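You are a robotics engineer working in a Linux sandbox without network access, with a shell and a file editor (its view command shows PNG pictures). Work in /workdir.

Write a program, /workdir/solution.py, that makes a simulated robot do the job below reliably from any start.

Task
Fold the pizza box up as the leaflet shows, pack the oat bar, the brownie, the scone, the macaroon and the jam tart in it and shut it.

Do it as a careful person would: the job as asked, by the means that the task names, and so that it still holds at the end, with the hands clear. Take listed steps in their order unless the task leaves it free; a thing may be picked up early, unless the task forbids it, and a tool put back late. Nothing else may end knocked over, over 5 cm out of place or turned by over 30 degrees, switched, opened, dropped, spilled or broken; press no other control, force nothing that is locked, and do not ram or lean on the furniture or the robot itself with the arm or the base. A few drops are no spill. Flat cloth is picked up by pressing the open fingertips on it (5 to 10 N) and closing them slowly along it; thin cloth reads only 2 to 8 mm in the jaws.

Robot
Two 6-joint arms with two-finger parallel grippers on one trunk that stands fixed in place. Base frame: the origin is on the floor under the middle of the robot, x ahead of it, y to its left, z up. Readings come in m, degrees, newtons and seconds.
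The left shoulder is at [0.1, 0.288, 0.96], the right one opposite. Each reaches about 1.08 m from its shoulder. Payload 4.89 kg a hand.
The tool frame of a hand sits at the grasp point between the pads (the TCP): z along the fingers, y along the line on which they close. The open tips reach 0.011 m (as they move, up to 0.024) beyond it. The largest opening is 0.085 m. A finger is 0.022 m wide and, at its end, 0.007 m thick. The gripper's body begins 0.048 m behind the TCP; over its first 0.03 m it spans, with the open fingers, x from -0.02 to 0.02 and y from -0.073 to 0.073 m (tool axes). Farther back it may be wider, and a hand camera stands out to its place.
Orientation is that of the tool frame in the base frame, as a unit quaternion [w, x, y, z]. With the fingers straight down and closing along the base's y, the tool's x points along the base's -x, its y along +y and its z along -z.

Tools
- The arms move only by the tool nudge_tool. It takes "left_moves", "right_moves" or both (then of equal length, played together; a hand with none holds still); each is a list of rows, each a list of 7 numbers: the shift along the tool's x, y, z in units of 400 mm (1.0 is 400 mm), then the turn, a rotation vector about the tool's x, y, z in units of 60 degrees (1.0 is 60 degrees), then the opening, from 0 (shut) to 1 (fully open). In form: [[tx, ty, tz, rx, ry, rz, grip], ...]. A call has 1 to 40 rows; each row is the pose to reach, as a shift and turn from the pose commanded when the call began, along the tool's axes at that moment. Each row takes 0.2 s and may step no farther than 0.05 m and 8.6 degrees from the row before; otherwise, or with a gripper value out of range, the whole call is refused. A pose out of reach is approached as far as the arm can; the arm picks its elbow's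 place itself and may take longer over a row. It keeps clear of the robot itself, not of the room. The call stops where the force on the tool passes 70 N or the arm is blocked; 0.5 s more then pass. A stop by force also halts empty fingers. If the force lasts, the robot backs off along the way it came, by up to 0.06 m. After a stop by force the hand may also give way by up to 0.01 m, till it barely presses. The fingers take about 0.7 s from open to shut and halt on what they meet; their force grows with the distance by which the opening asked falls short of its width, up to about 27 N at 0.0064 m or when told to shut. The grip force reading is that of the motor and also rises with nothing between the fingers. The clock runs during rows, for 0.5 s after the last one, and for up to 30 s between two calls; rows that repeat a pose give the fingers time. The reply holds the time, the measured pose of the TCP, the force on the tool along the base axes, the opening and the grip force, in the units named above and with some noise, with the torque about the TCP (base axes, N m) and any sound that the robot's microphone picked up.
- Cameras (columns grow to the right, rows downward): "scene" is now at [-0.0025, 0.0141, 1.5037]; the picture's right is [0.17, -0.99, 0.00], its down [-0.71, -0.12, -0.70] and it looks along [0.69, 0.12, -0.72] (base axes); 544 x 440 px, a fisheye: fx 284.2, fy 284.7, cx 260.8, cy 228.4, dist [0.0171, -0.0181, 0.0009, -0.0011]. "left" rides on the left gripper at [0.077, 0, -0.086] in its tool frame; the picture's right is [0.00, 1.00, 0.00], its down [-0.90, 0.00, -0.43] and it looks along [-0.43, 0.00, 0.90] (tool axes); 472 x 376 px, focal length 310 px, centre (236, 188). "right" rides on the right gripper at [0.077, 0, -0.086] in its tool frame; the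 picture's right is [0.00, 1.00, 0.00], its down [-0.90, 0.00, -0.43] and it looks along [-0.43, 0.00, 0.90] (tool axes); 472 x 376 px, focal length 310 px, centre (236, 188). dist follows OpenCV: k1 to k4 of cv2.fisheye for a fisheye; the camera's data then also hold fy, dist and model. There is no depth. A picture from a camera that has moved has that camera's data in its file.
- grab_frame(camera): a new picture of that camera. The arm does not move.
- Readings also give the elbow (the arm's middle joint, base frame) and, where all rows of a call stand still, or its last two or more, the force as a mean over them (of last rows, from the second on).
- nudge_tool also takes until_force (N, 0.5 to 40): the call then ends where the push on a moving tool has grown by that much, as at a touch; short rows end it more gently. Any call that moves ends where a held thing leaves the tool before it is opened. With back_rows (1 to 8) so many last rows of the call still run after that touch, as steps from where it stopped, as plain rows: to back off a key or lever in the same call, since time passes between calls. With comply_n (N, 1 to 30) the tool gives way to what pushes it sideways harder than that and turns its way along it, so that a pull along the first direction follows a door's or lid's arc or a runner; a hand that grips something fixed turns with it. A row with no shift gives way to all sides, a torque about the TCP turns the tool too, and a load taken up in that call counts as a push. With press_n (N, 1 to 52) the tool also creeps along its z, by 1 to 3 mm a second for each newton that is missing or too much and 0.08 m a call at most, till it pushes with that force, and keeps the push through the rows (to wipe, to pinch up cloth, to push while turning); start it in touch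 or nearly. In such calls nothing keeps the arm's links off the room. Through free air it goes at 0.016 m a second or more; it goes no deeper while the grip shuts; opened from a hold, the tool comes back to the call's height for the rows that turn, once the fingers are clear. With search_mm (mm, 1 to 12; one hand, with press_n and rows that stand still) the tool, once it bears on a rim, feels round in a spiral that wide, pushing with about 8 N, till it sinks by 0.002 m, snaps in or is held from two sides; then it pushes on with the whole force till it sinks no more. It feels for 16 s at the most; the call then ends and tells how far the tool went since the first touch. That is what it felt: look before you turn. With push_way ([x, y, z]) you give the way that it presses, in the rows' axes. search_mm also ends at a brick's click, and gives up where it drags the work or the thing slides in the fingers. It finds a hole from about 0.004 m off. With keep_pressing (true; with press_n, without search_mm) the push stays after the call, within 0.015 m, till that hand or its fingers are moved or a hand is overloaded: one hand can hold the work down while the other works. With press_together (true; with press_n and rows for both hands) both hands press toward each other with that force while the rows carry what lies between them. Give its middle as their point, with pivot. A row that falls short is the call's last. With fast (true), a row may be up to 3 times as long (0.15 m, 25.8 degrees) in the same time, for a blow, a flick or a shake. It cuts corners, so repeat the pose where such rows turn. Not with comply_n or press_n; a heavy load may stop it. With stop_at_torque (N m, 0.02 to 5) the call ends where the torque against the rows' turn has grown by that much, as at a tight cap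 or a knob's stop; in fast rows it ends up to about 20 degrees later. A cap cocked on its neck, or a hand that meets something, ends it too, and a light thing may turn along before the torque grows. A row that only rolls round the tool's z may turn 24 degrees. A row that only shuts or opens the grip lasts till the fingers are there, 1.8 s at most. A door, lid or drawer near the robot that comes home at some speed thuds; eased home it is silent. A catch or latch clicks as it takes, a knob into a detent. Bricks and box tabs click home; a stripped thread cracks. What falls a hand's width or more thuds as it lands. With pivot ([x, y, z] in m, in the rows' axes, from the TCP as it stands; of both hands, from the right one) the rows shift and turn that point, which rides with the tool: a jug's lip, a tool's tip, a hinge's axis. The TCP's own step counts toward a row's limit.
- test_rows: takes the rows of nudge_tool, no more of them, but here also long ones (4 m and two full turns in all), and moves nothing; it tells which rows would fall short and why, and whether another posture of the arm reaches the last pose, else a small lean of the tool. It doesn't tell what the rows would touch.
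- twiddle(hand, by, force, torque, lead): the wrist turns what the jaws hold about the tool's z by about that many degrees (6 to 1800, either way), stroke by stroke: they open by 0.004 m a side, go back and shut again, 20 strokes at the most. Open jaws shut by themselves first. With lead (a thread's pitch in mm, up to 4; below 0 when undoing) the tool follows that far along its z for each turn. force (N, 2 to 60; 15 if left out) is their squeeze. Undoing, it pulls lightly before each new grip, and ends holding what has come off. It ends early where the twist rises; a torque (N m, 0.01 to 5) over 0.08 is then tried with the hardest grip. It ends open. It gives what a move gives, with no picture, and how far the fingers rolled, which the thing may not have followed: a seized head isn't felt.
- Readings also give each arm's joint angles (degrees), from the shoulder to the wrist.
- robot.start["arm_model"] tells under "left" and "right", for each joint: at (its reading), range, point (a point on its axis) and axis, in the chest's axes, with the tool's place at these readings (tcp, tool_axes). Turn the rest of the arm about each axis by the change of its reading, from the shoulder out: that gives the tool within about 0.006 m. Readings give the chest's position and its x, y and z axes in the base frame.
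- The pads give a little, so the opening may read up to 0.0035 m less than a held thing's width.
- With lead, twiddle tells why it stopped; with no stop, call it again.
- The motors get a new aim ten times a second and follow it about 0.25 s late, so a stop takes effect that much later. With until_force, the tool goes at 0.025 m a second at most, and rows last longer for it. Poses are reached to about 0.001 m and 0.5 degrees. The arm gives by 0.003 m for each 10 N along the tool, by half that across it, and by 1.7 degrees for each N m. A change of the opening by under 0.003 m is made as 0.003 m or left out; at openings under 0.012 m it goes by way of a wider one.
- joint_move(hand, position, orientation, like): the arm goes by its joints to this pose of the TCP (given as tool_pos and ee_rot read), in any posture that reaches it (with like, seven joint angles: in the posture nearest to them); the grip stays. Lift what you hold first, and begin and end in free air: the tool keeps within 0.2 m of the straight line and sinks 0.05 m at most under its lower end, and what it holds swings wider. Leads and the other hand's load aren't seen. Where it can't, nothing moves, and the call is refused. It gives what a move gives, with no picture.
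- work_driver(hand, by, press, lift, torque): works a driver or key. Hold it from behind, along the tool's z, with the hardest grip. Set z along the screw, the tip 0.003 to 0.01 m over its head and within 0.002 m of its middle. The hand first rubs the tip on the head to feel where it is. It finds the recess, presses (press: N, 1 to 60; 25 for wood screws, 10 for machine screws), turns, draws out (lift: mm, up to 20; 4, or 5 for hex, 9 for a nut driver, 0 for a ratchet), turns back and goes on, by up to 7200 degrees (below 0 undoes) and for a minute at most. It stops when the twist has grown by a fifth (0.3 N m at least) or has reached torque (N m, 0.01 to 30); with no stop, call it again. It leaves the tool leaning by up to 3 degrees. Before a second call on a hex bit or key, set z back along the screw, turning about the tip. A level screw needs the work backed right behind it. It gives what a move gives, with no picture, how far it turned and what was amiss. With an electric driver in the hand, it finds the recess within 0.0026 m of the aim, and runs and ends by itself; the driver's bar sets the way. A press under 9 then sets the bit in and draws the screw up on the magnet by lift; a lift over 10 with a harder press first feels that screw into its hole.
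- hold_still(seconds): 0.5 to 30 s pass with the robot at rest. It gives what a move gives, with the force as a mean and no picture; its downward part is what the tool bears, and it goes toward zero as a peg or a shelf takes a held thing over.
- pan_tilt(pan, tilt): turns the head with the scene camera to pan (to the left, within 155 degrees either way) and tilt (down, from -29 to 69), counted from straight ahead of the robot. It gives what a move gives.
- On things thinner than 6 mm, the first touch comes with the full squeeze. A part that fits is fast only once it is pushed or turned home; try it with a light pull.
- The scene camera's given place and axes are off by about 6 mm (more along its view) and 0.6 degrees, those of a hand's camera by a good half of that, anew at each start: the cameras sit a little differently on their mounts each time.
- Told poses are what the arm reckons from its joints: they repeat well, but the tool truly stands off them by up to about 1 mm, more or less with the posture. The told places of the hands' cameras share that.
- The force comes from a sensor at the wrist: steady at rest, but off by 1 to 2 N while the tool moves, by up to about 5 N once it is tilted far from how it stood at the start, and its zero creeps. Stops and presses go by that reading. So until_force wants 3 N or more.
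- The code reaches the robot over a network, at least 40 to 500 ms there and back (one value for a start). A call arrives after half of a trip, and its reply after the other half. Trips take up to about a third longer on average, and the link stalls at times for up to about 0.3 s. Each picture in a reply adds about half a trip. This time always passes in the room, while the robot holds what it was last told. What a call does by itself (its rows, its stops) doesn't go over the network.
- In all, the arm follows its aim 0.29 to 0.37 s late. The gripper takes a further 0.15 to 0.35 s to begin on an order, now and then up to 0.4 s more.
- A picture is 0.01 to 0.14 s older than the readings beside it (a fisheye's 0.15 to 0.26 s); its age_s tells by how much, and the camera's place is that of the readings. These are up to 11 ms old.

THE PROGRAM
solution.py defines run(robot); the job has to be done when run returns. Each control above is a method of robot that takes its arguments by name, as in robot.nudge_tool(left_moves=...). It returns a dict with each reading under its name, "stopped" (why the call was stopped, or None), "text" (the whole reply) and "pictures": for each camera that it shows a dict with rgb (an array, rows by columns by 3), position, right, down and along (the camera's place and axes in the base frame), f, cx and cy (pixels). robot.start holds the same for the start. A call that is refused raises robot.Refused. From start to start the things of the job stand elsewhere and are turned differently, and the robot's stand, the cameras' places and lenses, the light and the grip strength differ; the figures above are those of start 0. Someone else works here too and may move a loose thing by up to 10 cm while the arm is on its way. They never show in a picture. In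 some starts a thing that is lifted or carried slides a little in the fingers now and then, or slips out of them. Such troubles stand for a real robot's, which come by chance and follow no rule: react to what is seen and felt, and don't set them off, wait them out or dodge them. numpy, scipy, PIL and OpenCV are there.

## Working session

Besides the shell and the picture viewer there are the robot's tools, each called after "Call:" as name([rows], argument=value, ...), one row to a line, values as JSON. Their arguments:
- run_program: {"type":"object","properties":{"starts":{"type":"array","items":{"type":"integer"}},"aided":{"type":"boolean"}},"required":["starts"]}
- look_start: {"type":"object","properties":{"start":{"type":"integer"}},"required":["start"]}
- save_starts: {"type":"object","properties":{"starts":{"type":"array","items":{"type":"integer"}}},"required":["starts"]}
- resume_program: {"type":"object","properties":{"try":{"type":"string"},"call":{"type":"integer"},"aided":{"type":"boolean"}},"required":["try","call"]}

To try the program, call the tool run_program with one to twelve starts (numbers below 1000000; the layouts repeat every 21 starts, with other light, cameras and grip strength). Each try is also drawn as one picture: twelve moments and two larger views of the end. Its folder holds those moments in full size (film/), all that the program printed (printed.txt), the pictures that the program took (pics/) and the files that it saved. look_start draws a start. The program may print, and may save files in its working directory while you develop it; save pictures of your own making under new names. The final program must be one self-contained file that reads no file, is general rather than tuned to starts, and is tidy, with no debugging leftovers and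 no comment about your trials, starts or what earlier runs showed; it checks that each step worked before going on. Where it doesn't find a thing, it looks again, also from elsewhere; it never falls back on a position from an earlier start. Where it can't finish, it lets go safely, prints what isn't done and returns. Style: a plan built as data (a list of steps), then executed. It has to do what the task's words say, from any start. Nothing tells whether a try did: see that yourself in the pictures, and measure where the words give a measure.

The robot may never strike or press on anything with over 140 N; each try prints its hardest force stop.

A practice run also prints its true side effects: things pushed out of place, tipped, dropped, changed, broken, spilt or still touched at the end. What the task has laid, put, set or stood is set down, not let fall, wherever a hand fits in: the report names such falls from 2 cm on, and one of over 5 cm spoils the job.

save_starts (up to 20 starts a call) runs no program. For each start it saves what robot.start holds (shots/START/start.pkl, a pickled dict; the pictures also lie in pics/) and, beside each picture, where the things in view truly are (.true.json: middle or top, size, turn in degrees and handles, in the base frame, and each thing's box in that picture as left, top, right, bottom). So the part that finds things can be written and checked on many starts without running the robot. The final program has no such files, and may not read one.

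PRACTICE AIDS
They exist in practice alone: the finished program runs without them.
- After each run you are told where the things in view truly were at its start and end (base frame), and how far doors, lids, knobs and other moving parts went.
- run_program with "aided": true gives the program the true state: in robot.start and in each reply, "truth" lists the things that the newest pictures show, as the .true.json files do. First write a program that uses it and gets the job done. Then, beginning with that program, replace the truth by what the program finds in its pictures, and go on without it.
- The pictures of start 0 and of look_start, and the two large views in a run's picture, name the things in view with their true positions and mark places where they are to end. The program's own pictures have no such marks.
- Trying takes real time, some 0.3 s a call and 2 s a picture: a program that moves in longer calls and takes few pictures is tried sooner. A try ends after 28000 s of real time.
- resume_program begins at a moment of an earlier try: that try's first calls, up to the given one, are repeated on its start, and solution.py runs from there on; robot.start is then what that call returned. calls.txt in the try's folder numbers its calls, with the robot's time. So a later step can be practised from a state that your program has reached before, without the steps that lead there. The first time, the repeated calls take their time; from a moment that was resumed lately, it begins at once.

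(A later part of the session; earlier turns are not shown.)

```bash
cd /workdir && cat src/c_motion.py
```

```text
# ---------------------------------------------------------------- keeping clear

ROOMY = 0.02
CLEAR = 0.1                                   # height over the table at which a hand is free to travel
HIGH = 1.24                                   # height at which a hand hides nothing from the head
TRUNK = Block(np.array([-0.13, 0, 0.3]), np.eye(3), np.array([0.3, 0.55, 0.5]))
CAMERA_PLACE = np.array([0.077, 0, -0.086])
CAMERA_AXES = np.stack([Y, unit([-0.9, 0, -0.43]), unit([-0.43, 0, 0.9])], 1)


class Option(NamedTuple):
    """One way to do a stroke: the hand, the choices made, their cost and the poses that the hand passes."""
    hand: str
    choice: tuple
    cost: float
    poses: list


def sweep(hand, poses):
    """The arm's balls at each pose; None if one is out of reach or the wrist would pass its limit."""
    rolls = []
    for pose in poses:
        rolls.append(roll_of(hand, pose))
        if rolls[-1] is None:
            return None
    if np.abs(np.unwrap(rolls, period=360)).max() > ROLL_LIMIT:
        return None
    return [balls(hand, pose) for pose in poses]


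class Cell:
    """The robot together with what it knows of the table and the things on it."""

    def __init__(self, robot):
        self.rig = Rig(robot)
        self.mounts = {camera: np.zeros(8) for camera in (*HANDS, "scene")}
        self.whites = {camera: [] for camera in self.mounts}
        self.table = None
        self.fixtures = {}         # blocks that must not be touched
        self.carton = None
        self.fresh = False         # whether the carton has been held, and left alone, since it was last seen
        self.holder = None         # the hand that presses the carton down
        self.berth = None          # how the carton was last slid, and where it then lay
        self.pastries = {}         # where each pastry was last seen
        self.packed = {}           # place and turn in the box of those that are in it
        self.doubt = 0.0           # how much chance weighs in a choice, so that another attempt goes another way
        self.chance = np.random.default_rng(0)

    @property
    def top(self):
        return self.table.corner[2]

    def room_gap(self, body, blocks=(), without=()):
        top = self.table.block((0, 0, -0.1), (self.table.depth, self.table.length, 0))
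        fixtures = [block for name, block in self.fixtures.items() if name not in without]
        return min(block_gap(body[FINGER_BALLS:], [top]), block_gap(body, [*fixtures, *blocks]))

    def widen(self):
        """Keep farther from the walls and the trunk from now on."""
        for name, block in self.fixtures.items():
            if name not in ("board", "leaflet"):
                self.fixtures[name] = block._replace(rounding=min(block.rounding + 0.008, 0.024))

    def body(self, hand):
        pose = self.rig.aim[hand]
        for back in np.arange(0, 0.2, 0.01):
            body = balls(hand, pose.shifted(back * unit(SHOULDER[hand] - pose.p)))
            if body is not None:
                return body
        return hand_balls(pose.grip) * [0, 0, 0, 1] + [*pose.p, 0.1]

    # Routes

    def blend(self, hand, start, goal, vias):
        """Poses from start to goal by way of (share of the turn, place) points; None if out of reach."""
        rolls = [roll_of(hand, start), roll_of(hand, goal)]
        if rolls[0] is None:
            rolls[0] = MIRROR[hand] * self.rig.reading[hand + "_joint angles"][-1]
        tilt = math.degrees(math.acos(np.clip(start.R[:, 2] @ goal.R[:, 2], -1, 1)))
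        stops, poses = [(0.0, start.p), *vias, (1.0, goal.p)], []
        for (t0, p0), (t1, p1) in zip(stops, stops[1:]):
            count = math.ceil(max(np.linalg.norm(p1 - p0) / 0.035,
                                  (t1 - t0) * math.hypot(tilt, rolls[1] - rolls[0]) / 7, 1))
            for k in np.arange(1, count + 1) / count:
                t = t0 + (t1 - t0) * k
                poses.append(rolled_pose(hand, p0 + (p1 - p0) * k, unit(start.R[:, 2] * (1 - t) + goal.R[:, 2] * t),
                                         rolls[0] * (1 - t) + rolls[1] * t, goal.grip))
                if poses[-1] is None:
                    return None
        return poses

    def route(self, hand, goal):
        """The shortest way found that keeps clear of everything."""
        start, other, blocks = self.rig.aim[hand], self.body(OTHER[hand]), self.carton.blocks()

        def gap(pose):
            body = balls(hand, pose)
            if body is None:
                return ROOMY
            return min(self.room_gap(body, blocks), ball_gap(body, other), body[:FINGER_BALLS, 2].min() - self.top - 0.02)

        wanted = min(ROOMY, gap(start) - 0.003, gap(goal) - 0.003)
        home = level(SHOULDER[hand] - (start.p + goal.p) / 2)
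        chance, best, best_gap = self.chance, None, -1.0
        for size in (0, *np.linspace(0.03, 0.3, 300)):
            shares = np.sort(chance.choice([0, 0, 0.25, 0.5, 0.75, 1, 1], chance.integers(1, 4) if size else 0))
            vias = [(chance.choice([t, 0.5]) if len(shares) == 1 else t, start.p + (goal.p - start.p) * t
                     + size * (chance.uniform(0, 1) * Z + chance.uniform(-0.1, 1) * home
                               + chance.uniform(-1, 1) * cross(Z, home))) for t in shares]
            poses = self.blend(hand, start, goal, vias)
            if poses is None:
                continue
            least = 1.0
            for k in chance.permutation(len(poses)):
                least = min(least, gap(poses[k]))
                if least < min(best_gap, wanted):
                    break
            if least >= wanted:
                return poses
            if least > best_gap:
                best, best_gap = poses, least
        return best if best_gap > 0.006 else None

    def join(self, hand, goal):
        """Go to a pose while the other hand stays where it is."""
        self.rig.settle(hand)
        poses = self.route(hand, goal)
        if poses is None:
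            raise NoWay(f"there is no free way for the {hand} hand")
        self.rig.move(hand, poses, step=0.045)
        self.rig.settle(hand)

    def travel(self, hand, goal):
        if hand == self.holder:
            self.let_go()
        try:
            self.join(hand, goal)
        except NoWay:
            self.park(OTHER[hand])
            self.join(hand, goal)

    def park(self, hand, avoid=None, height=HIGH):
        """Take a hand back toward its shoulder, clear of the balls to avoid."""
        if hand == self.holder:
            self.let_go()
        self.rig.settle(hand)
        now = self.rig.aim[hand]
        avoid = self.body(OTHER[hand]) if avoid is None else np.vstack([avoid, self.body(OTHER[hand])])
        roll, places = np.clip(roll_of(hand, now) or 0, -120, 120), []
        for bearing in range(-75, 46, 15):
            p = SHOULDER[hand] + 0.38 * swing(X, Y, bearing)[0]
            pose = rolled_pose(hand, np.array([p[0], p[1], height]), -Z, roll, now.grip)
            body = balls(hand, pose)
            places.append((2 * min(self.room_gap(body), 0.05) + min(ball_gap(body, avoid), 0.15)
                           - 0.0003 * abs(bearing - math.degrees(math.asin(self.table.inward[1]))), pose))
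        for _, pose in sorted(places, key=lambda place: -place[0])[:2]:
            poses = self.route(hand, pose)
            if poses:
                self.rig.move(hand, poses, step=0.045)
                return True
        return False

    def make_way(self, hand, swept):
        """Clear the other hand out of the balls that this one will sweep."""
        if self.holder != OTHER[hand] and ball_gap(swept, self.body(OTHER[hand])) < 2 * ROOMY:
            self.park(OTHER[hand], swept, self.top + 0.3)

    def rise(self, hand):
        self.rig.shift(hand, max(self.top + CLEAR + 0.002 - self.rig.aim[hand].p[2], 0) * Z, step=0.03)

    def rank(self, options, blocks, without=()):
        """The options that can be done, best first, each with its score and the balls that it sweeps."""
        ranked = []
        for option in options:
            bodies = sweep(option.hand, option.poses)
            if bodies is not None:
                gap = min(self.room_gap(body, blocks, without) for body in bodies)
                if gap > 0.001:
                    score = min(gap, ROOMY) - option.cost + self.chance.uniform(0, self.doubt)
                    ranked.append((score, option, np.vstack(bodies)))
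        return sorted(ranked, key=lambda entry: -entry[0])

    def options(self, stroke, choices, hands=HANDS):
        """stroke(carton, *choice) gives a cost and poses."""
        made = [(choice, *stroke(self.carton, *choice)) for choice in itertools.product(*choices)]
        return [Option(hand, *entry) for hand in hands for entry in made]

    # Looking

    def view(self, camera):
        view = View(camera, self.rig.picture(camera), np.vstack([self.body(hand) for hand in HANDS]), self.mounts[camera])
        self.whites[camera].append(view.palest())
        view.white = np.median(self.whites[camera], 0)
        return view

    def foresee(self, hand, pose):
        """The view that a hand would have from a pose."""
        right, down, along = (pose.R @ CAMERA_AXES).T
        picture = {**self.rig.robot.start["pictures"][hand], "position": pose.p + pose.R @ CAMERA_PLACE,
                   "right": right, "down": down, "along": along}
        arms = [balls(hand, pose), *([self.body(self.holder)] if self.holder else [])]
        return View(hand, picture, np.vstack(arms), np.zeros(8))

    def viewpoints(self, hands, target, distance, slant=0):
        """Poses that point a hand's camera at a target, about slant degrees off the vertical; the best first."""
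        options = []
        for hand, (lean, veer), roll in itertools.product(
                hands, [(0, 0), *itertools.product((18, 36), (0, -50, 50))], range(0, 360, 30)):
            home = level(SHOULDER[hand] - target)
            R = axes(leaning(turn(Z, veer) @ home, lean), turn(Z, roll) @ home)
            along = R @ CAMERA_AXES[:, 2]
            pose = Pose(target - distance * along - R @ CAMERA_PLACE, R, 1.0)
            cost = 0.0004 * abs(math.degrees(math.acos(-along[2])) - slant) + 0.0001 * lean
            effort = 0.00004 * degrees_between(R, self.rig.aim[hand].R) + 0.01 * np.linalg.norm(pose.p - self.rig.aim[hand].p)
            options.append(Option(hand, (), cost + effort, [pose]))
        return [(score, option, body) for score, option, body in self.rank(options, self.carton.blocks())
                if score + option.cost > 0.012 and (not self.holder or ball_gap(body, self.body(self.holder)) > ROOMY)]

    def telling(self, carton, view, marks):
        """Which marks have bare table behind them and run across the carton, and which run along it."""
        points, edge, _ = mark_places(carton, marks)
        behind = view.place + (points - view.place) * ((self.top - view.place[2]) / (points[:, 2:] - view.place[2]))
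        depth, along, _ = self.table.local(behind).T
        bare = (depth > 0.015) & (along > 0.015) & (along < self.table.length - 0.015)
        for centre, R, half, rounding in self.fixtures.values():
            bare &= (np.abs((behind - centre) @ R)[:, :2] > half[:2] + rounding + 0.008).any(1)
        across = np.abs(edge @ carton.x) > 0.6
        return bare & across, bare & ~across

    def best_views(self, hands, focus, slant=0, watch=()):
        """Viewpoints sorted by how much of the carton's contour they show, and how plainly the watched angles."""
        rated, bent = [], self.carton.folded({name: self.carton.angles[name] - 10 for other in watch for name in other})
        for score, option, body in self.viewpoints(hands, self.carton.at(*focus), 0.33, slant)[:48 if watch else 24]:
            view = self.foresee(option.hand, option.poses[0])
            marks = contour(self.carton, view)
            across, along = self.telling(self.carton, view, marks)
            moved = ((contour_pixels(bent, view, marks) - contour_pixels(self.carton, view, marks)) * marks[:, 6:]).sum(1)
            plain = np.minimum(np.abs(moved[across | along]), 8).sum()
            rated.append((score + 0.0008 * min(across.sum(), 40) + 0.0005 * min(along.sum(), 60) + 0.0002 * min(plain, 150),
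                          option, body))
        return sorted(rated, key=lambda entry: -entry[0])

    def agrees(self, carton, matches, loose=()):
        """Whether the marks that must show were found, leaving out the panels whose angles are in doubt."""
        for view, marks, hits in matches:
            firm = ~np.isin(marks[:, 0], [list(PANELS).index(n) for name in loose for n in with_children(name)])
            for expected in self.telling(carton, view, marks):
                if hits[expected & firm].sum() < 0.5 * (expected & firm).sum() - 3:
                    return False
        return True

    def fit(self, view, watch):
        """Fit the carton to a view; watch lists other angles that panels may have. Returns whether it fits."""
        loose = sorted({name for other in watch for name in other})
        play = {name: 3.0 for name, angle in self.carton.angles.items() if angle} | dict.fromkeys(loose, 7.0)
        best = (-1.0, None, None)
        for angles in [{}, *watch]:
            carton, matches = fit_carton(self.carton.folded(angles), [view], play)
            found = expected = 1
            for _, marks, hits in matches:
                bare = np.logical_or(*self.telling(carton, view, marks))
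                found, expected = found + hits[bare].sum(), expected + bare.sum()
            if found / expected > best[0] + 0.04:
                best = (found / expected, carton, matches)
            if best[0] > 0.88:
                break
        _, carton, matches = best
        if not self.agrees(carton, matches, loose):
            return False
        self.carton = self.carton.placed(carton.centre, carton.yaw).folded({name: carton.angles[name] for name in loose})
        return True

    def look(self, hands=HANDS, focus=(0, 0), watch=(), slant=0):
        """Take a hand's camera over the carton and bring the carton's place and the watched angles up to date."""
        tried = []
        for _, option, body in self.best_views([hand for hand in hands if hand != self.holder], focus, slant, watch):
            if any(degrees_between(R, option.poses[0].R) < 40 for R in tried):
                continue
            tried.append(option.poses[0].R)
            self.make_way(option.hand, body)
            self.travel(option.hand, option.poses[0])
            if self.fit(self.view(option.hand), watch):
                self.fresh = bool(self.holder)
                return
            if len(tried) == 2:
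                break
        raise Failed("the carton is not seen where it should be")

    def glance(self, camera):
        """Make sure, from where a camera is, that the carton has not been moved since the last look."""
        view = self.view(camera)
        carton, matches = fit_carton(self.carton, [view], {n: 3.0 for n, angle in self.carton.angles.items() if angle})
        shift = np.linalg.norm(carton.centre - self.carton.centre)
        say("     glance", camera, self.agrees(carton, matches), round(shift, 4))
        if not self.agrees(carton, matches) or shift > (0.012 if camera == "scene" else 0.008):
            raise Failed("the carton has been moved")

    # Sharing the work between the hands

    def alone(self, stroke, choices, blocks=(), without=()):
        """Choose a one-handed stroke, clear the other hand out of its way and go to its first pose."""
        self.let_go()
        ranked = self.rank(self.options(stroke, choices), blocks, without)
        if not ranked:
            raise OutOfReach("it is out of reach")
        _, option, swept = ranked[0]
        self.make_way(option.hand, swept)
        self.travel(option.hand, option.poses[0])
        return option

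    def holds(self, hand, spots):
        """Ways to press the carton down with two fingertips at one of the spots."""
        for k, spot in enumerate(spots):
            point = self.carton.at(*spot, CARD)
            if self.table.local(point)[0] < 0.035:
                continue
            home = level(SHOULDER[hand] - point)
            for veer, lean, flip in itertools.product(range(-80, 81, 20), (12, 25, 35, 43), (1, -1)):
                toward = turn(Z, veer) @ home
                R = axes(leaning(toward, lean), flip * toward)
                p = point - R[:, 2] * tip_depth(0.5)
                p[2] = point[2] + tip_reach(R, -Z, 0.5)
                pose = Pose(p, R, 0.5)
                yield Option(hand, (), 0.001 * k + 0.00005 * abs(lean - 25), [pose.shifted(0.085 * Z), pose])

    def team(self, options, spots, moving, states):
        """Choose a stroke and a hold that keep clear of each other, and of the carton in the states that it passes."""
        passed = [block for state in states for block in self.carton.folded(state).blocks()]
        strokes = self.rank(options, self.carton.blocks(without=moving))
        best = (-1.0, None, None, None)
        for hand in HANDS:
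            own = [stroke for stroke in strokes if stroke[1].hand == hand]
            if not own:
                continue
            holds = self.rank(self.holds(OTHER[hand], spots), passed)
            if self.holder == OTHER[hand] and any(np.linalg.norm(self.carton.at(*spot) - self.held_at()) < 0.025
                                                  for spot in spots):
                body = self.body(self.holder)
                if block_gap(body, passed) > 0.004:
                    holds.insert(0, (min(block_gap(body, passed), ROOMY) + 0.012, None, body))
            for (score, option, swept), (hold_score, hold, body) in itertools.product(own, holds):
                if score + hold_score + 1.5 * ROOMY > best[0]:
                    gap = ball_gap(swept, body)
                    total = score + hold_score + 1.5 * min(gap, ROOMY)
                    if gap > 0.006 and total > best[0]:
                        best = (total, option, hold, body)
        if best[1] is None:
            raise OutOfReach("the hands cannot both get at it")
        return best[1:]

    def hold(self, option, body):
        self.let_go()
        self.make_way(option.hand, body)
        self.travel(option.hand, option.poses[0])
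        if self.rig.move(option.hand, [option.poses[1].shifted(0.004 * Z)], step=0.005, until_force=8):
            raise Failed("something is under the holding hand")
        self.holder = option.hand
        self.rig.press(self.holder, 40, keep_pressing=True)

    def together(self, stroke, choices, spots, moving, states):
        """Choose as team does, press the carton down, look at it and go to the stroke's first pose."""
        for _ in range(3):
            before = self.carton
            option, hold, body = self.team(self.options(stroke, choices), spots, moving, states)
            if hold:
                self.hold(hold, body)
            elif self.rig.force(self.holder)[2] < 25:
                self.rig.press(self.holder, 40, keep_pressing=True)
            if not self.fresh:
                self.look([option.hand], focus=(0, np.clip(spots[0][1], -0.16, 0)))
            if np.linalg.norm(self.carton.centre - before.centre) < 0.006 and abs(self.carton.yaw - before.yaw) < 2:
                poses = stroke(self.carton, *option.choice)[1]
                self.travel(option.hand, poses[0])
                if self.holder:
                    self.fresh = False
                    return option.hand, option.choice, poses
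        raise Failed("the carton does not stay where it is held")

    def held_at(self):
        pose = self.rig.aim[self.holder]
        return pose.p + pose.R[:, 2] * tip_depth(pose.grip)

    def let_go(self):
        hand, self.holder, self.fresh = self.holder, None, False
        if hand:
            self.rig.shift(hand, 0.035 * Z, step=0.012)
            self.rig.settle(hand)
            self.rise(hand)


# ---------------------------------------------------------------- getting one's bearings

def head_view(cell, point):
    cell.rig.take(cell.rig.robot.pan_tilt(pan=math.degrees(math.atan2(point[1], point[0])), tilt=45))
    return cell.view("scene")


def measure_room(cell, view):
    """The table, and what stands on it and may stand round it."""
    table = cell.table = find_table(view, cell.carton)
    length, depth = table.length, table.depth
    cell.fixtures = {
        "trunk": TRUNK,
        "left wall": table.block((-1.5, length + 0.002, -0.7), (1, length + 0.5, 1.2)),
        "right wall": table.block((-1.5, -0.5, -0.7), (1, -0.09, 1.2)),
        "right post": table.block((-0.05, -0.5, -0.7), (1, 0, 1.2)),
        "back wall": table.block((depth, -0.5, -0.7), (1, length + 0.5, 1.2)),
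        "leaflet": find_leaflet(view, cell.carton, table),
        "board": find_board(view, cell.carton, table),
    }


def feel_table(cell):
    """The table's height, from a touch on the carton's base."""
    def stroke(carton, veer, lean, flip):
        toward = turn(Z, veer) @ -carton.x
        R = axes(leaning(toward, lean), flip * toward)
        pose = Pose(carton.at(0, 0, CARD) + Z * tip_reach(R, -Z), R)
        return 0.0004 * lean, [pose.shifted(0.08 * Z), pose.shifted(0.012 * Z)]

    hand, _, _, poses = cell.alone(stroke, [(0, -60, 60), (0, 15, 30), (1, -1)])
    cell.rig.move(hand, poses[1:], step=0.02)
    if not cell.rig.shift(hand, -0.024 * Z, step=0.001, until_force=4):
        raise Failed("the table was not felt")
    height = cell.rig.tip_height(hand) - CARD
    cell.rise(hand)
    return height


def survey(cell):
    """Find the blank and the room with the head, then the blank's exact place and the cameras' with both hands."""
    for hand in HANDS:
        if cell.fixtures:
            cell.park(hand)
        else:
            cell.rig.shift(hand, (HIGH - cell.rig.aim[hand].p[2]) * Z)
    found = []
    for pan in (-15, 25, -55, 60):
        ahead = Carton(0.7 * swing(X, Y, pan)[0] + TABLE_HEIGHT * Z, 0)
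        found.append(search_carton(head_view(cell, ahead.centre), ahead, 0.45, np.arange(-180, 180, 5)))
        if found[-1][0] > 0.09:
            break
    guess = max(found, key=lambda entry: entry[0])[1]
    views = [head_view(cell, guess.centre)]
    score, guess = search_carton(views[0], guess, 0.15, np.arange(-180, 180, 5))
    if score < 0.06:
        raise Failed("the blank was not found")
    cell.carton = fit_carton(guess, views, {})[0]
    measure_room(cell, views[0])
    for hand in sorted(HANDS, key=lambda hand: np.linalg.norm(SHOULDER[hand] - cell.carton.centre)):
        choices, taken = cell.best_views([hand], (0, -0.02), slant=15), []
        for _ in range(min(3, len(choices))):
            _, option, body = max(choices, key=lambda entry: entry[0] + 0.0005 * min(
                [degrees_between(R, entry[1].poses[0].R) for R in taken] + [130]))
            taken.append(option.poses[0].R)
            cell.make_way(hand, body)
            cell.travel(hand, option.poses[0])
            views.append(cell.view(hand))
    cell.carton, matches = fit_carton(cell.carton, views, {}, cell.mounts, height_play=0.01)
    measure_room(cell, views[0])
    if not cell.agrees(cell.carton, matches[1:]):
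        raise Failed("the views of the blank do not agree")
    centre = np.array([*cell.carton.centre[:2], feel_table(cell)])
    cell.carton = fit_carton(cell.carton.placed(centre, cell.carton.yaw), views, {}, cell.mounts)[0]
    measure_room(cell, views[0])
    for hand in HANDS:
        cell.rig.correct(hand, np.array([*cell.mounts[hand][6:], 0]))


def find_again(cell):
    """Lift both hands out of the head's view, search for the carton and look at it closely."""
    for hand in HANDS:
        cell.park(hand)
    view = head_view(cell, cell.carton.centre)
    score, guess = search_carton(view, cell.carton, 0.16, np.arange(-40, 41, 4))
    if score > 0.05:
        cell.carton = guess.placed(fit_carton(guess, [view], {})[0].centre, guess.yaw)
    cell.look()
```

```bash
cd /workdir && cat src/d_fold.py
```

```text
# ---------------------------------------------------------------- folding the tray

GIVE = 0.00036     # how far the arm yields sideways, in m for each N
KEEPS = 0.59       # the share of a fold that stays once the card has sprung back
FLIPS = (1, -1)


def finger_axes(out, outward, sideways, flip):
    """Tool axes that turn the shut fingers' narrow side toward a crease, and their cost."""
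    z = -Z - out * math.tan(math.radians(outward)) - cross(Z, out) * math.tan(math.radians(sideways))
    return axes(z, flip * out), 0.0004 * abs(outward) + 0.0003 * abs(sideways)


def lift_edge(cell, name, alongs, spots, to=55):
    """Pry a flat panel off the table: push on its edge toward the crease and take it up by friction."""
    rig, length = cell.rig, PANELS[name].length

    def stroke(carton, along, *lean):
        crease, out, _ = carton.crease(name, along)
        R, cost = finger_axes(out, *lean)
        sideways = cross(Z, out)
        edge = crease + out * length - Z * CARD / 2 - sideways * (R[:, 2] @ sideways) * tip_depth(0)
        pose = Pose(edge + out * tip_reach(R, -out) + Z * tip_reach(R, -Z), R)
        return 2 * cost + 0.001 * alongs.index(along), [
            pose.shifted(0.008 * out + 0.08 * Z), pose.shifted(0.008 * out), pose.shifted(length * (swing(out, Z, to)[0] - out))]

    hand, _, poses = cell.together(stroke, [alongs, (0, -8, 5), (0, -12, 12, -24, 24, -34, 34), FLIPS], spots,
                                   with_children(name), [{name: to}])
    out = cell.carton.crease(name)[1]

    def along_arc(start, radius, angles, **options):
        rig.move(hand, [start.shifted(radius * (swing(out, Z, a)[0] - out)) for a in angles], **options)
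        return (rig.force(hand) - idle) @ swing(out, Z, angles[-1])[0]

    for below in (0.005, 0.0, 0.005, 0.0):
        rig.move(hand, [poses[1].shifted(0.006 * Z)], step=0.025)
        if rig.shift(hand, -0.011 * Z, step=0.001, until_force=4):
            rig.shift(hand, 0.0004 * Z, dwell=1)
        else:
            rig.shift(hand, (0.005 - below) * Z, dwell=1)
        idle = rig.force(hand)
        if not rig.shift(hand, -0.016 * out, step=0.001, until_force=4):
            raise Failed(f"the edge of the {name} was not felt")
        rig.shift(hand, -13 * GIVE * out - 0.0012 * Z, step=0.002, dwell=2)
        push = (rig.force(hand) - idle) @ out
        rig.shift(hand, -(17 - push) * GIVE * out, step=0.002, dwell=2)
        start = rig.aim[hand]
        radius = length - (rig.place(hand) - start.p) @ out
        borne = along_arc(start, radius, (5, 11, 18, 25), dwell=1)
        note("pried", name, hand, round(push, 1), round(borne, 1))
        if borne > 3:
            more = max(14 - borne, 0) * GIVE
            borne = along_arc(start.shifted(-more * out), radius - more, np.linspace(30, to, 6), dwell=7)
            note("lifted", round(borne, 1))
        rig.shift(hand, 0.025 * out + 0.005 * Z, step=0.02)
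        if borne > 3:
            cell.rise(hand)
            cell.carton = cell.carton.folded({name: 20})
            return
        rig.settle(hand)
    raise Failed(f"the {name} did not come up with the finger")


def behind_panel(R, crease, out, length, angle, lap, table):
    """The pose in which the shut fingers bear on the outer face of a panel that stands at this angle."""
    away, face = swing(out, Z, angle)
    up, along = -R[:, 2], cross(Z, out)
    up = unit(up - along * (up @ along))
    point = crease + length * away - face * CARD / 2 - lap * (up if up @ face > 0 else away)
    corners = tip_corners(R)
    p = point - corners[np.argmax(corners @ (face - out if angle < 90 else face))]
    p -= along * ((p + R[:, 2] * tip_depth(0) - crease) @ along)
    p[2] = max(p[2], table + CARD / 2 + tip_reach(R, -Z))
    return Pose(p, R)


def push_over(cell, name, alongs, spots, to):
    """Push a lifted panel well past the upright and keep it there, so that it springs back to about upright."""
    rig, begin = cell.rig, np.clip(cell.carton.angles[name] - 12, 8, 45)

    def arc(carton, along, R, angles):
        crease, out, _ = carton.crease(name, along)
        return [behind_panel(R, crease, out, PANELS[name].length, a, 0.01, cell.top) for a in angles]

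    def stroke(carton, along, *lean):
        out = carton.crease(name)[1]
        R, cost = finger_axes(out, *lean)
        poses = arc(carton, along, R, (begin, 60, 90, 115, to))
        first = poses[0].shifted(0.008 * out)
        return cost + 0.001 * alongs.index(along), [first.shifted(0.075 * Z), first, *poses, poses[2].shifted(0.05 * Z)]

    hand, (along, *_), poses = cell.together(stroke, [alongs, (0, -12, 15, 28), (0, -15, 15, -28, 28), FLIPS], spots,
                                             with_children(name), either(name, 60, 90, 115, to))
    idle = rig.force(hand)
    rig.move(hand, [poses[1], *arc(cell.carton, along, poses[0].R, np.arange(to, begin, -5)[::-1])], step=0.02, dwell=1)
    borne = np.linalg.norm(rig.force(hand) - idle)
    note("pushed", name, hand, round(borne, 1))
    probe(cell)
    rig.wait(9)
    rig.move(hand, arc(cell.carton, along, poses[0].R, np.arange(to, 69, -8)), step=0.025)
    cell.rise(hand)
    cell.carton = cell.carton.folded({name: KEEPS * (to - 4) if borne > 1.8 else 0})


def fold_up(cell, name, alongs, spots, to):
    """Fold a panel that lies on the table up to about a right angle."""
    for extra in (0, 4, 6):
        if cell.carton.angles[name] < 12:
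            lift_edge(cell, name, alongs, spots)
        push_over(cell, name, alongs, spots, to + extra)
        cell.look(focus=(0, np.clip(spots[0][1], -0.16, 0)), watch=either(name, 68, 50, 20, 0))
        if cell.carton.angles[name] > KEEPS * to - 8:
            return
    raise Failed(f"the {name} does not stay up")


def fold_ear(cell, name, spots, to):
    """Pinch an ear from above and turn it about its crease."""
    rig, side, now = cell.rig, PANELS[name].parent, cell.carton.angles[name]

    def pinch(carton, angle, flip, grip=0.0, over=0.0):
        upright = carton.folded({side: np.clip(carton.angles[side], 86, 89.5)})
        crease, out, inner = upright.crease(name)
        up, away = upright.plate(side)[2], swing(out, inner, angle)[0]
        return Pose(crease + 0.038 * away + (0.013 + tip_depth(0) + over) * up, axes(-up, flip * away), grip)

    def stroke(carton, flip):
        return 0.0, [pinch(carton, now, flip, 0.55, 0.045), pinch(carton, now, flip, 0.55),
                     *(pinch(carton, a, flip) for a in (45, 80, 115, to)), pinch(carton, 92, flip, 0.25, 0.045)]

    hand, (flip,), poses = cell.together(stroke, [FLIPS], spots, with_children(side), either(name, now, 90, to))
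    if rig.move(hand, [poses[1]], step=0.005, until_force=6):
        raise Failed(f"the fingers came down on the {name}")
    rig.grip(hand, 0)
    if not 0.001 < rig.width(hand) < 0.006:
        raise Failed(f"the {name} is not between the fingers")
    rig.move(hand, [pinch(cell.carton, a, flip) for a in np.linspace(now, to, 20)])
    note("ear", name, hand, rig.width(hand), rig.force(hand))
    probe(cell)
    rig.wait(9)
    held = 0.001 < rig.width(hand) < 0.006
    rig.move(hand, [pinch(cell.carton, a, flip) for a in np.linspace(to, 92, 9)])
    rig.grip(hand, 0.25)
    rig.move(hand, [poses[-1]], step=0.025)
    if not held:
        raise Failed(f"the {name} slipped out of the fingers")
    cell.carton = cell.carton.folded({name: KEEPS * to})


def wall_state(wall, roll):
    return {"front wall": wall, "wall top": roll / 3, "inner wall": roll * 2 / 3}


FRONT = [*with_children("front wall"), "near front ear", "far front ear"]


def raise_front(cell, spots):
    """Get under the inner wall, stand the front wall up against the ears and start the roll."""
    rig = cell.rig
    states = [(0, 16), (10, 20), (20, 22), (35, 24), (50, 25), (65, 25), (80, 25), (90, 30), (91, 50), (91, 70), (91, 90)]
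    if cell.carton.angles["inner wall"] < 12:
        lift_edge(cell, "inner wall", (0,), spots)

    def arc(carton, R):
        return [behind_panel(R, carton.folded(wall_state(wall, roll)).crease("inner wall")[0], carton.y,
                             PANELS["inner wall"].length, wall + roll, 0.012, cell.top) for wall, roll in states]

    def stroke(carton, outward, *lean):
        R, cost = finger_axes(carton.y, outward, *lean)
        poses = arc(carton, R)
        first = poses[0].shifted(0.012 * carton.y)
        return cost - 0.0008 * outward, [first.shifted(0.08 * Z), first, *poses[::2], poses[-1].shifted(0.06 * Z)]

    hand, _, poses = cell.together(stroke, [(22, 10), (0, -15, 15, -28, 28), FLIPS], spots, FRONT,
                                   [wall_state(*state) for state in states[::3]])
    way, idle = arc(cell.carton, poses[0].R), rig.force(hand)
    rig.move(hand, [poses[1]], step=0.025)
    rig.move(hand, way, step=0.006, dwell=1)
    borne = np.linalg.norm(rig.force(hand) - idle)
    note("front", hand, round(borne, 1))
    probe(cell)
    rig.move(hand, [*way[-2:3:-1], way[4].shifted(0.02 * cell.carton.y + 0.03 * Z)], step=0.02)
    cell.rise(hand)
    if borne < 2:
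        raise Failed("the front wall was not felt")
    cell.carton = cell.carton.folded(wall_state(49, 36))


def top_press(carton, x, lean, back, roll):
    """A push down on the top of the front wall with the shut fingertips."""
    R = axes(turn(carton.x, back) @ leaning(carton.x, lean), turn(Z, roll) @ carton.y)
    corners = tip_corners(R)
    lowest = corners[corners[:, 2] < corners[:, 2].min() + 0.004].mean(0)
    pose = Pose(carton.at(x, 0.092, 0.05) - lowest * [1, 1, 0] + Z * tip_reach(R, -Z), R)
    return 0.0001 * abs(lean) + 0.0004 * abs(back) + 0.002 * (roll % 180 > 0), [pose.shifted(0.05 * Z), pose]


def roll_wall(cell, spots):
    """Roll the inner wall over with one finger while the other backs the front wall, squeeze it and click it home."""
    rig, wide = cell.rig, 0.47

    def astride(carton, R, x, y, z, grip):
        """Fingers on both sides of the front wall, the outer pad at y and the tips at height z."""
        tips = carton.at(x, y - grip * STROKE / 2, z)
        return Pose(tips - carton.x * (R[:, 2] @ carton.x) * tip_depth(grip) + Z * tip_reach(R, -Z, grip), R, grip)

    def on_inner_wall(carton, R, x, wall, roll):
        point, _, away, face = carton.folded(wall_state(wall, roll)).plate("inner wall")
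        touch = point + 0.032 * away - face * CARD / 2 - carton.centre
        return astride(carton, R, x, touch @ carton.y + 0.007 + wide * STROKE, touch[2], wide)

    def presses(hand, pinch):
        """The other hand's pushes on the wall's top that keep clear of this hand's pinch."""
        body = balls(hand, pinch)
        gaps = [(score, option, ball_gap(swept, body)) for score, option, swept in tops[OTHER[hand]]]
        return sorted(((score + 1.5 * min(gap, ROOMY), option) for score, option, gap in gaps if gap > 0.005),
                      key=lambda entry: -entry[0])

    def stroke(carton, x, lean, flip):
        R = axes(leaning(carton.x, lean), flip * carton.x)
        first = on_inner_wall(carton, R, x, 45, 40).shifted(0.01 * carton.y)
        pinch = astride(carton, R, x, 0.099, 0.013, 0.14)
        helped = [presses(hand, pinch) for hand in HANDS if roll_of(hand, pinch) is not None]
        cost = 0.0005 * abs(lean) - min((found[0][0] if found else -1 for found in helped), default=-1)
        return cost, [first.shifted(0.03 * Z), first, on_inner_wall(carton, R, x, 90, 70),
                      astride(carton, R, x, 0.0995, 0.026, wide), pinch]

    places = [x for x in (-0.07, -0.048, 0.048, 0.07) if cell.table.local(cell.carton.at(x, 0.09))[0] > 0.005]
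    tops = {hand: cell.rank(cell.options(top_press, [places, (0, -15, 15, -28, 28, -40, 40), (0, -10, 10), (0, 90, 180, 270)],
                                         [hand]), []) for hand in HANDS}
    hand, (x, _, _), poses = cell.together(stroke, [(0.04, 0.02, -0.02), (0, -12, 12), FLIPS], spots, FRONT,
                                           [wall_state(90, 90)])
    carton, R, helpers = cell.carton, poses[0].R, presses(hand, poses[-1])
    if not helpers:
        raise Failed("the other hand cannot get at the wall's top")
    rig.move(hand, [poses[1], *(on_inner_wall(carton, R, x, *s) for s in ((55, 50), (70, 55), (85, 60), (90, 70)))], step=0.008)
    rig.move(hand, [astride(carton, R, x, 0.0995, z, wide) for z in (0.055, 0.026)], step=0.003, dwell=2)
    rig.move(hand, [astride(carton, R, x, 0.099, 0.026, grip) for grip in np.linspace(wide, 0.14, 22)], dwell=4)
    rig.move(hand, [poses[-1]], step=0.004)
    rig.grip(hand, 0)
    note("rolled", hand, x, rig.width(hand), rig.force(hand))
    probe(cell)
    cell.carton = carton.folded(wall_state(90, 180))
    try:
        if not 0.007 < rig.width(hand) < 0.012:
            raise Failed("the inner wall did not roll over")
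        click_home(cell, hand, helpers[0][1].choice)
    except Failed:
        cell.carton = carton.folded(wall_state(51, 100))
        raise
    finally:
        rig.grip(hand, 0.4)
        cell.rise(hand)
    walls = ("near side", "far side", "near front ear", "far front ear", *with_children("front wall"))
    cell.carton = carton.folded(dict.fromkeys(walls, 90.0))


def click_home(cell, pinching, choice):
    """Push the top of the pinched front wall down until its tabs are in their slots."""
    rig, hand, clicks = cell.rig, OTHER[pinching], cell.rig.clicks
    above, pose = top_press(cell.carton, *choice)[1]
    cell.let_go()
    cell.join(hand, above)
    rig.move(hand, [pose.shifted(0.008 * Z)], step=0.02)
    for grip, newtons in ((0, 30), (0, 50), (0.125, 52), (0.125, 15), (0, 52), (0.125, 52)):
        rig.grip(pinching, grip, dwell=2)
        rig.press(hand, newtons, keep_pressing=True)
        note("top", grip, newtons, rig.place(hand)[2] - pose.p[2], rig.width(pinching), rig.clicks - clicks)
        if rig.clicks >= clicks + 2:
            break
    probe(cell)
    rig.shift(hand, 0.05 * Z, step=0.015)
    if rig.clicks < clicks + 2:
        raise Failed("the tabs did not click home")
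```

```bash
cd /workdir && cat src/e_lid.py
```

```text
# ---------------------------------------------------------------- moving the carton and working its lid

def slide(cell, name, depth, nose, middle, elbow_room=0.0):
    """Pinch an upright wall and slide the carton square to the table, its base's middle this far from the edge.
    It goes to the place midway between the arms, plus middle, as far as nose keeps it off the board."""
    rig, table = cell.rig, cell.table
    cell.let_go()
    cell.look()
    start = cell.carton
    centre, R, half, _ = cell.fixtures["board"]
    board = table.local(centre + (grid(np.zeros(3), X, (1, 1), 0.05) * half) @ R.T).reshape(-1, 3)
    room = board[board[:, 0] < depth + 0.2, 1].min(initial=table.length) - nose
    along = min(room, middle - (table.corner + depth * table.inward)[1] / table.R[1, 1])
    while np.linalg.norm((table.corner + table.R @ (depth, along - 0.1, 0) - SHOULDER["right"])[:2]) < elbow_room:
        depth += 0.005
    yaw = start.yaw + math.degrees(math.atan2(table.inward @ start.y, table.inward @ start.x))

    def way_by(aside):
        stops = [start.centre, table.corner + table.R @ (depth, min(along, table.local(start.centre)[1]) - aside, 0),
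                 table.corner + table.R @ (depth, along, 0)]
        turned = [start.placed(stops[0] + (stops[1] - stops[0]) * t, start.yaw + (yaw - start.yaw) * t)
                  for t in np.linspace(0, 1, 5)]
        return turned + [start.placed(stops[2], yaw)]

    def board_gap(carton):
        return block_gap(np.c_[mark_places(carton, MARKS)[0], np.zeros(len(MARKS))], [cell.fixtures["board"]])

    way = max((way_by(aside) for aside in (0, 0.02, 0.04, 0.06)), key=lambda way: min(0.015, *map(board_gap, way[1:])))

    def pinch(carton, along, lean, flip):
        point, sideways, away, face = carton.plate(name)
        R = axes(-swing(away, sideways, lean)[0], flip * sideways)
        point = point + along * sideways + 0.03 * away + (0.0035 if name == "front wall" else 0) * face
        return Pose(point - R[:, 2] * tip_depth(0), R)

    def stroke(_, along, lean, flip):
        grasps = [pinch(carton, along, lean, flip) for carton in way]
        return 0.0002 * abs(lean) + 0.05 * abs(along), [grasps[0].shifted(0.06 * Z).opened(0.5), grasps[0].opened(0.5),
                                                         *grasps, grasps[-1].shifted(0.06 * Z).opened(0.4)]

    hand, _, _, poses = cell.alone(stroke, [(0, -0.04, 0.04), (0, -15, 15, -30, 30), FLIPS])
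    cell.glance(hand)
    if rig.move(hand, poses[1:2], step=0.005, until_force=5):
        raise Failed(f"the fingers came down on the {name}")
    rig.grip(hand, 0)
    if not 0.001 < rig.width(hand) < 0.012:
        raise Failed(f"the {name} is not between the fingers")
    rig.move(hand, poses[2:-1], step=0.012)
    rig.grip(hand, 0.4)
    rig.move(hand, poses[-1:], step=0.025)
    cell.carton = way[-1]
    cell.look()
    if abs(table.local(cell.carton.centre)[0] - depth) > 0.008 or abs(cell.carton.yaw - yaw) > 3:
        raise Failed("the carton did not come along")
    cell.berth = (name, depth, nose, middle, elbow_room), cell.carton.centre, cell.carton.yaw


def adrift(cell, allowed):
    """Whether the carton lies off the place to which it was last slid."""
    return cell.berth and np.linalg.norm(cell.carton.centre - cell.berth[1]) + 0.002 * abs(cell.carton.yaw - cell.berth[2]) > allowed


def lid_state(total):
    return {"back wall": min(total, 90), "lid": max(total - 90, 0)}


def raise_lid(cell, spots, seconds):
    """Reach under the lid where it overhangs the table and swing it up with the back wall."""
    rig = cell.rig
    if adrift(cell, 0.012):
        slide(cell, *cell.berth[0])
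    width = 0.087 if cell.carton.angles["near wing"] > 45 else 0.117

    def under(carton, R, total):
        point, _, away, face = carton.folded(lid_state(total)).plate("lid")
        tips = point + 0.03 * away - carton.x * width - face * CARD / 2 + R[:, 2] * 0.012
        across = unit(cross(away, R[:, 2]))
        across *= np.sign(across @ face)
        return Pose(tips - across * tip_reach(R, across) - R[:, 2] * tip_depth(0), R)

    def stroke(carton, veer, lean, roll):
        z = leaning(turn(Z, veer) @ -carton.x, lean)
        arc = [under(carton, axes(z, turn(z, roll) @ Z), total) for total in (0, 25, 50, 75, 90)]
        beside = arc[0].shifted(-0.008 * Z - 0.035 * carton.x)
        cost = 0.0001 * abs(veer) + 0.0003 * abs(lean - 58) + 0.003 * (roll % 180 > 0)
        return cost, [beside.shifted(0.09 * Z), beside, arc[0].shifted(-0.008 * Z), *arc, arc[2].shifted(-0.05 * carton.x)]

    hand, _, poses = cell.together(stroke, [(0, -20, 20, -35, 35, 50), (48, 56, 65), (0, 90, 180, 270)], spots,
                                   with_children("back wall"), [lid_state(total) for total in (50, 75, 92)])
    if adrift(cell, 0.012):
        raise Failed("the carton has left the table's edge")
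    arc = [under(cell.carton, poses[0].R, total) for total in np.arange(0, 91, 5)]
    rig.move(hand, poses[1:3], step=0.015, dwell=1)
    idle = rig.force(hand)
    rig.move(hand, arc, dwell=1)
    borne = np.linalg.norm(rig.force(hand) - idle)
    note("raised", hand, borne)
    probe(cell)
    rig.wait(seconds)
    rig.move(hand, [*arc[:7:-1], arc[8].shifted(-0.05 * cell.carton.x)])
    cell.rise(hand)
    cell.carton = cell.carton.folded({"back wall": 38 if borne > 1.5 else 0})
    cell.look(focus=(0, -0.08), watch=either("back wall", 38, 31, 45, 24, 52, 12, 0))
    if cell.carton.angles["back wall"] < 18:
        raise Failed("the back wall did not stay up")


def lay_lid(cell, spots):
    """Lay the lid back on the table, which backs it while its wings and flap are folded."""
    begin = cell.carton.angles["back wall"] + 12

    def stroke(carton, x, sideways, flip):
        R, cost = finger_axes(-carton.y, 0, sideways, flip)
        poses = []
        for total in np.linspace(begin, 0, 8):
            point, _, away, face = carton.folded(lid_state(total)).plate("lid")
            touch = point + 0.02 * away + x * carton.x + face * CARD / 2 + 0.011 * carton.y
            poses.append(Pose(touch - carton.x * (R[:, 2] @ carton.x) * tip_depth(0) + Z * tip_reach(R, -Z), R))
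        return cost + 0.02 * abs(x), [poses[0].shifted(0.04 * Z), *poses]

    hand, _, poses = cell.together(stroke, [(0, 0.04), (0, -15, 15), FLIPS], spots, with_children("back wall"),
                                   [lid_state(begin - 12)])
    cell.rig.move(hand, poses[1:], step=0.01)
    cell.rig.wait(4)
    note("laid", hand, cell.rig.force(hand))
    cell.rise(hand)
    cell.carton = cell.carton.folded({"back wall": 0})
    cell.look(focus=(0, -0.12), watch=either("back wall", 6, 13, 24, 38))
    if cell.carton.angles["back wall"] > 12:
        raise Failed("the lid did not stay down")
    cell.carton = cell.carton.folded({"back wall": 0})


def swing_lid(cell):
    """One hand bears on the front wall and guides the flap, the other swings the lid over from behind its crease."""
    rig, carton, begin = cell.rig, cell.carton, 34

    def behind(veer, x, roll, total):
        point, _, away, face = carton.folded(lid_state(total)).plate("lid")
        toward = turn(Z, veer) @ -carton.y
        z = leaning(toward, np.interp(total, (60, 150), (66, 30)))
        R = axes(z, turn(z, roll) @ toward)
        corners = tip_corners(R)
        p = point + 0.05 * away - face * CARD / 2 - corners[np.argmax(corners @ face)]
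        return Pose(p + carton.x * (x - (p + R[:, 2] * tip_depth(0) - carton.centre) @ carton.x), R)

    def push(_, veer, x, roll, back):
        arc = [behind(veer, x, roll, total) for total in np.linspace(begin, 180, 6)]
        return 0.0001 * (abs(veer) + abs(roll)) + 0.05 * (abs(x) + back), [arc[0].shifted(-back * carton.y), *arc]

    def guide(_, x, sideways, flip):
        z = unit(leaning(carton.y, 26) + carton.x * math.tan(math.radians(sideways)))
        R = axes(z, flip * carton.y)
        pose = Pose(carton.at(x, 0.098, 0.053) - 0.002 * flip * R[:, 0] - z * tip_depth(0) + Z * 0.007 * abs(R[2, 1]), R)
        return 0.0002 * abs(sideways) + 0.05 * abs(x), [pose.shifted(0.05 * Z), pose]

    passed = [block for total in (140, 155, 168) for block in carton.folded(lid_state(total)).blocks([*FRONT, "flap"])]
    hand = min(HANDS, key=lambda hand: SHOULDER[hand] @ carton.y)
    pushes = cell.options(push, [(0, -20, 20, -35, 35, -50, 50), (0, -0.04, 0.04), (0, -30, 30), (0.04, 0.07, 0.1)], [hand])
    pushes = [entry for entry in cell.rank(pushes, []) if block_gap(balls(hand, entry[1].poses[0]), carton.blocks()) > 0.006]
    guides = cell.rank(cell.options(guide, [(0, -0.04, 0.04), (0, 15, -15, 28), FLIPS], [OTHER[hand]]), passed)
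    pairs = [(a[0] + b[0] + 1.5 * min(ball_gap(a[2], b[2]), ROOMY), a[1], b[1], a[2])
             for a, b in itertools.product(pushes, guides) if ball_gap(a[2], b[2]) > 0.005]
    if not pairs:
        raise OutOfReach("the hands cannot both get at the lid")
    _, pusher, hood, swept = max(pairs, key=lambda pair: pair[0])
    cell.make_way(pusher.hand, swept)
    cell.travel(pusher.hand, pusher.poses[0])
    cell.join(hood.hand, hood.poses[0])
    cell.glance(hood.hand)
    rig.move(hood.hand, [hood.poses[1].shifted(0.003 * Z)], step=0.02)
    rig.press(hood.hand, 22, keep_pressing=True)
    note("hood", hood.hand, rig.place(hood.hand) - hood.poses[1].p)
    if abs(rig.place(hood.hand)[2] - hood.poses[1].p[2] + 0.002) > 0.004:
        raise Failed("the guiding hand missed the front wall")
    rig.move(pusher.hand, pusher.poses[1:2], step=0.012)
    rig.move(pusher.hand, [behind(*pusher.choice[:3], total) for total in np.arange(172, begin, -3)[::-1]], dwell=1)
    note("swung", rig.force(pusher.hand))
    probe(cell)
    aim = rig.aim[hood.hand]
    rig.move(hood.hand, [aim.shifted(0.01 * (Z + carton.y)), aim.shifted(0.05 * (Z + carton.y))], step=0.01)
    rig.move(pusher.hand, [behind(*pusher.choice[:3], total) for total in (175, 178, 181)], dwell=1)
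    probe(cell)
    rig.wait(9)
    rig.shift(pusher.hand, 0.06 * Z, step=0.015)
    cell.carton = carton.folded({"back wall": 90, "lid": 90, "near wing": 88, "far wing": 88})


def shut_lid(cell):
    cell.look(focus=(0, -0.02), watch=either("back wall", 31, 45, 52))
    swing_lid(cell)
    cell.look(watch=either("lid", 82, 72, 60, 50), slant=40)
    if cell.carton.angles["lid"] < 85:
        raise Failed("the lid did not stay shut")


def clear_hands(cell):
    for hand in HANDS:
        if not cell.park(hand, height=cell.top + 0.3):
            raise Failed(f"the {hand} hand has no free way back")
```

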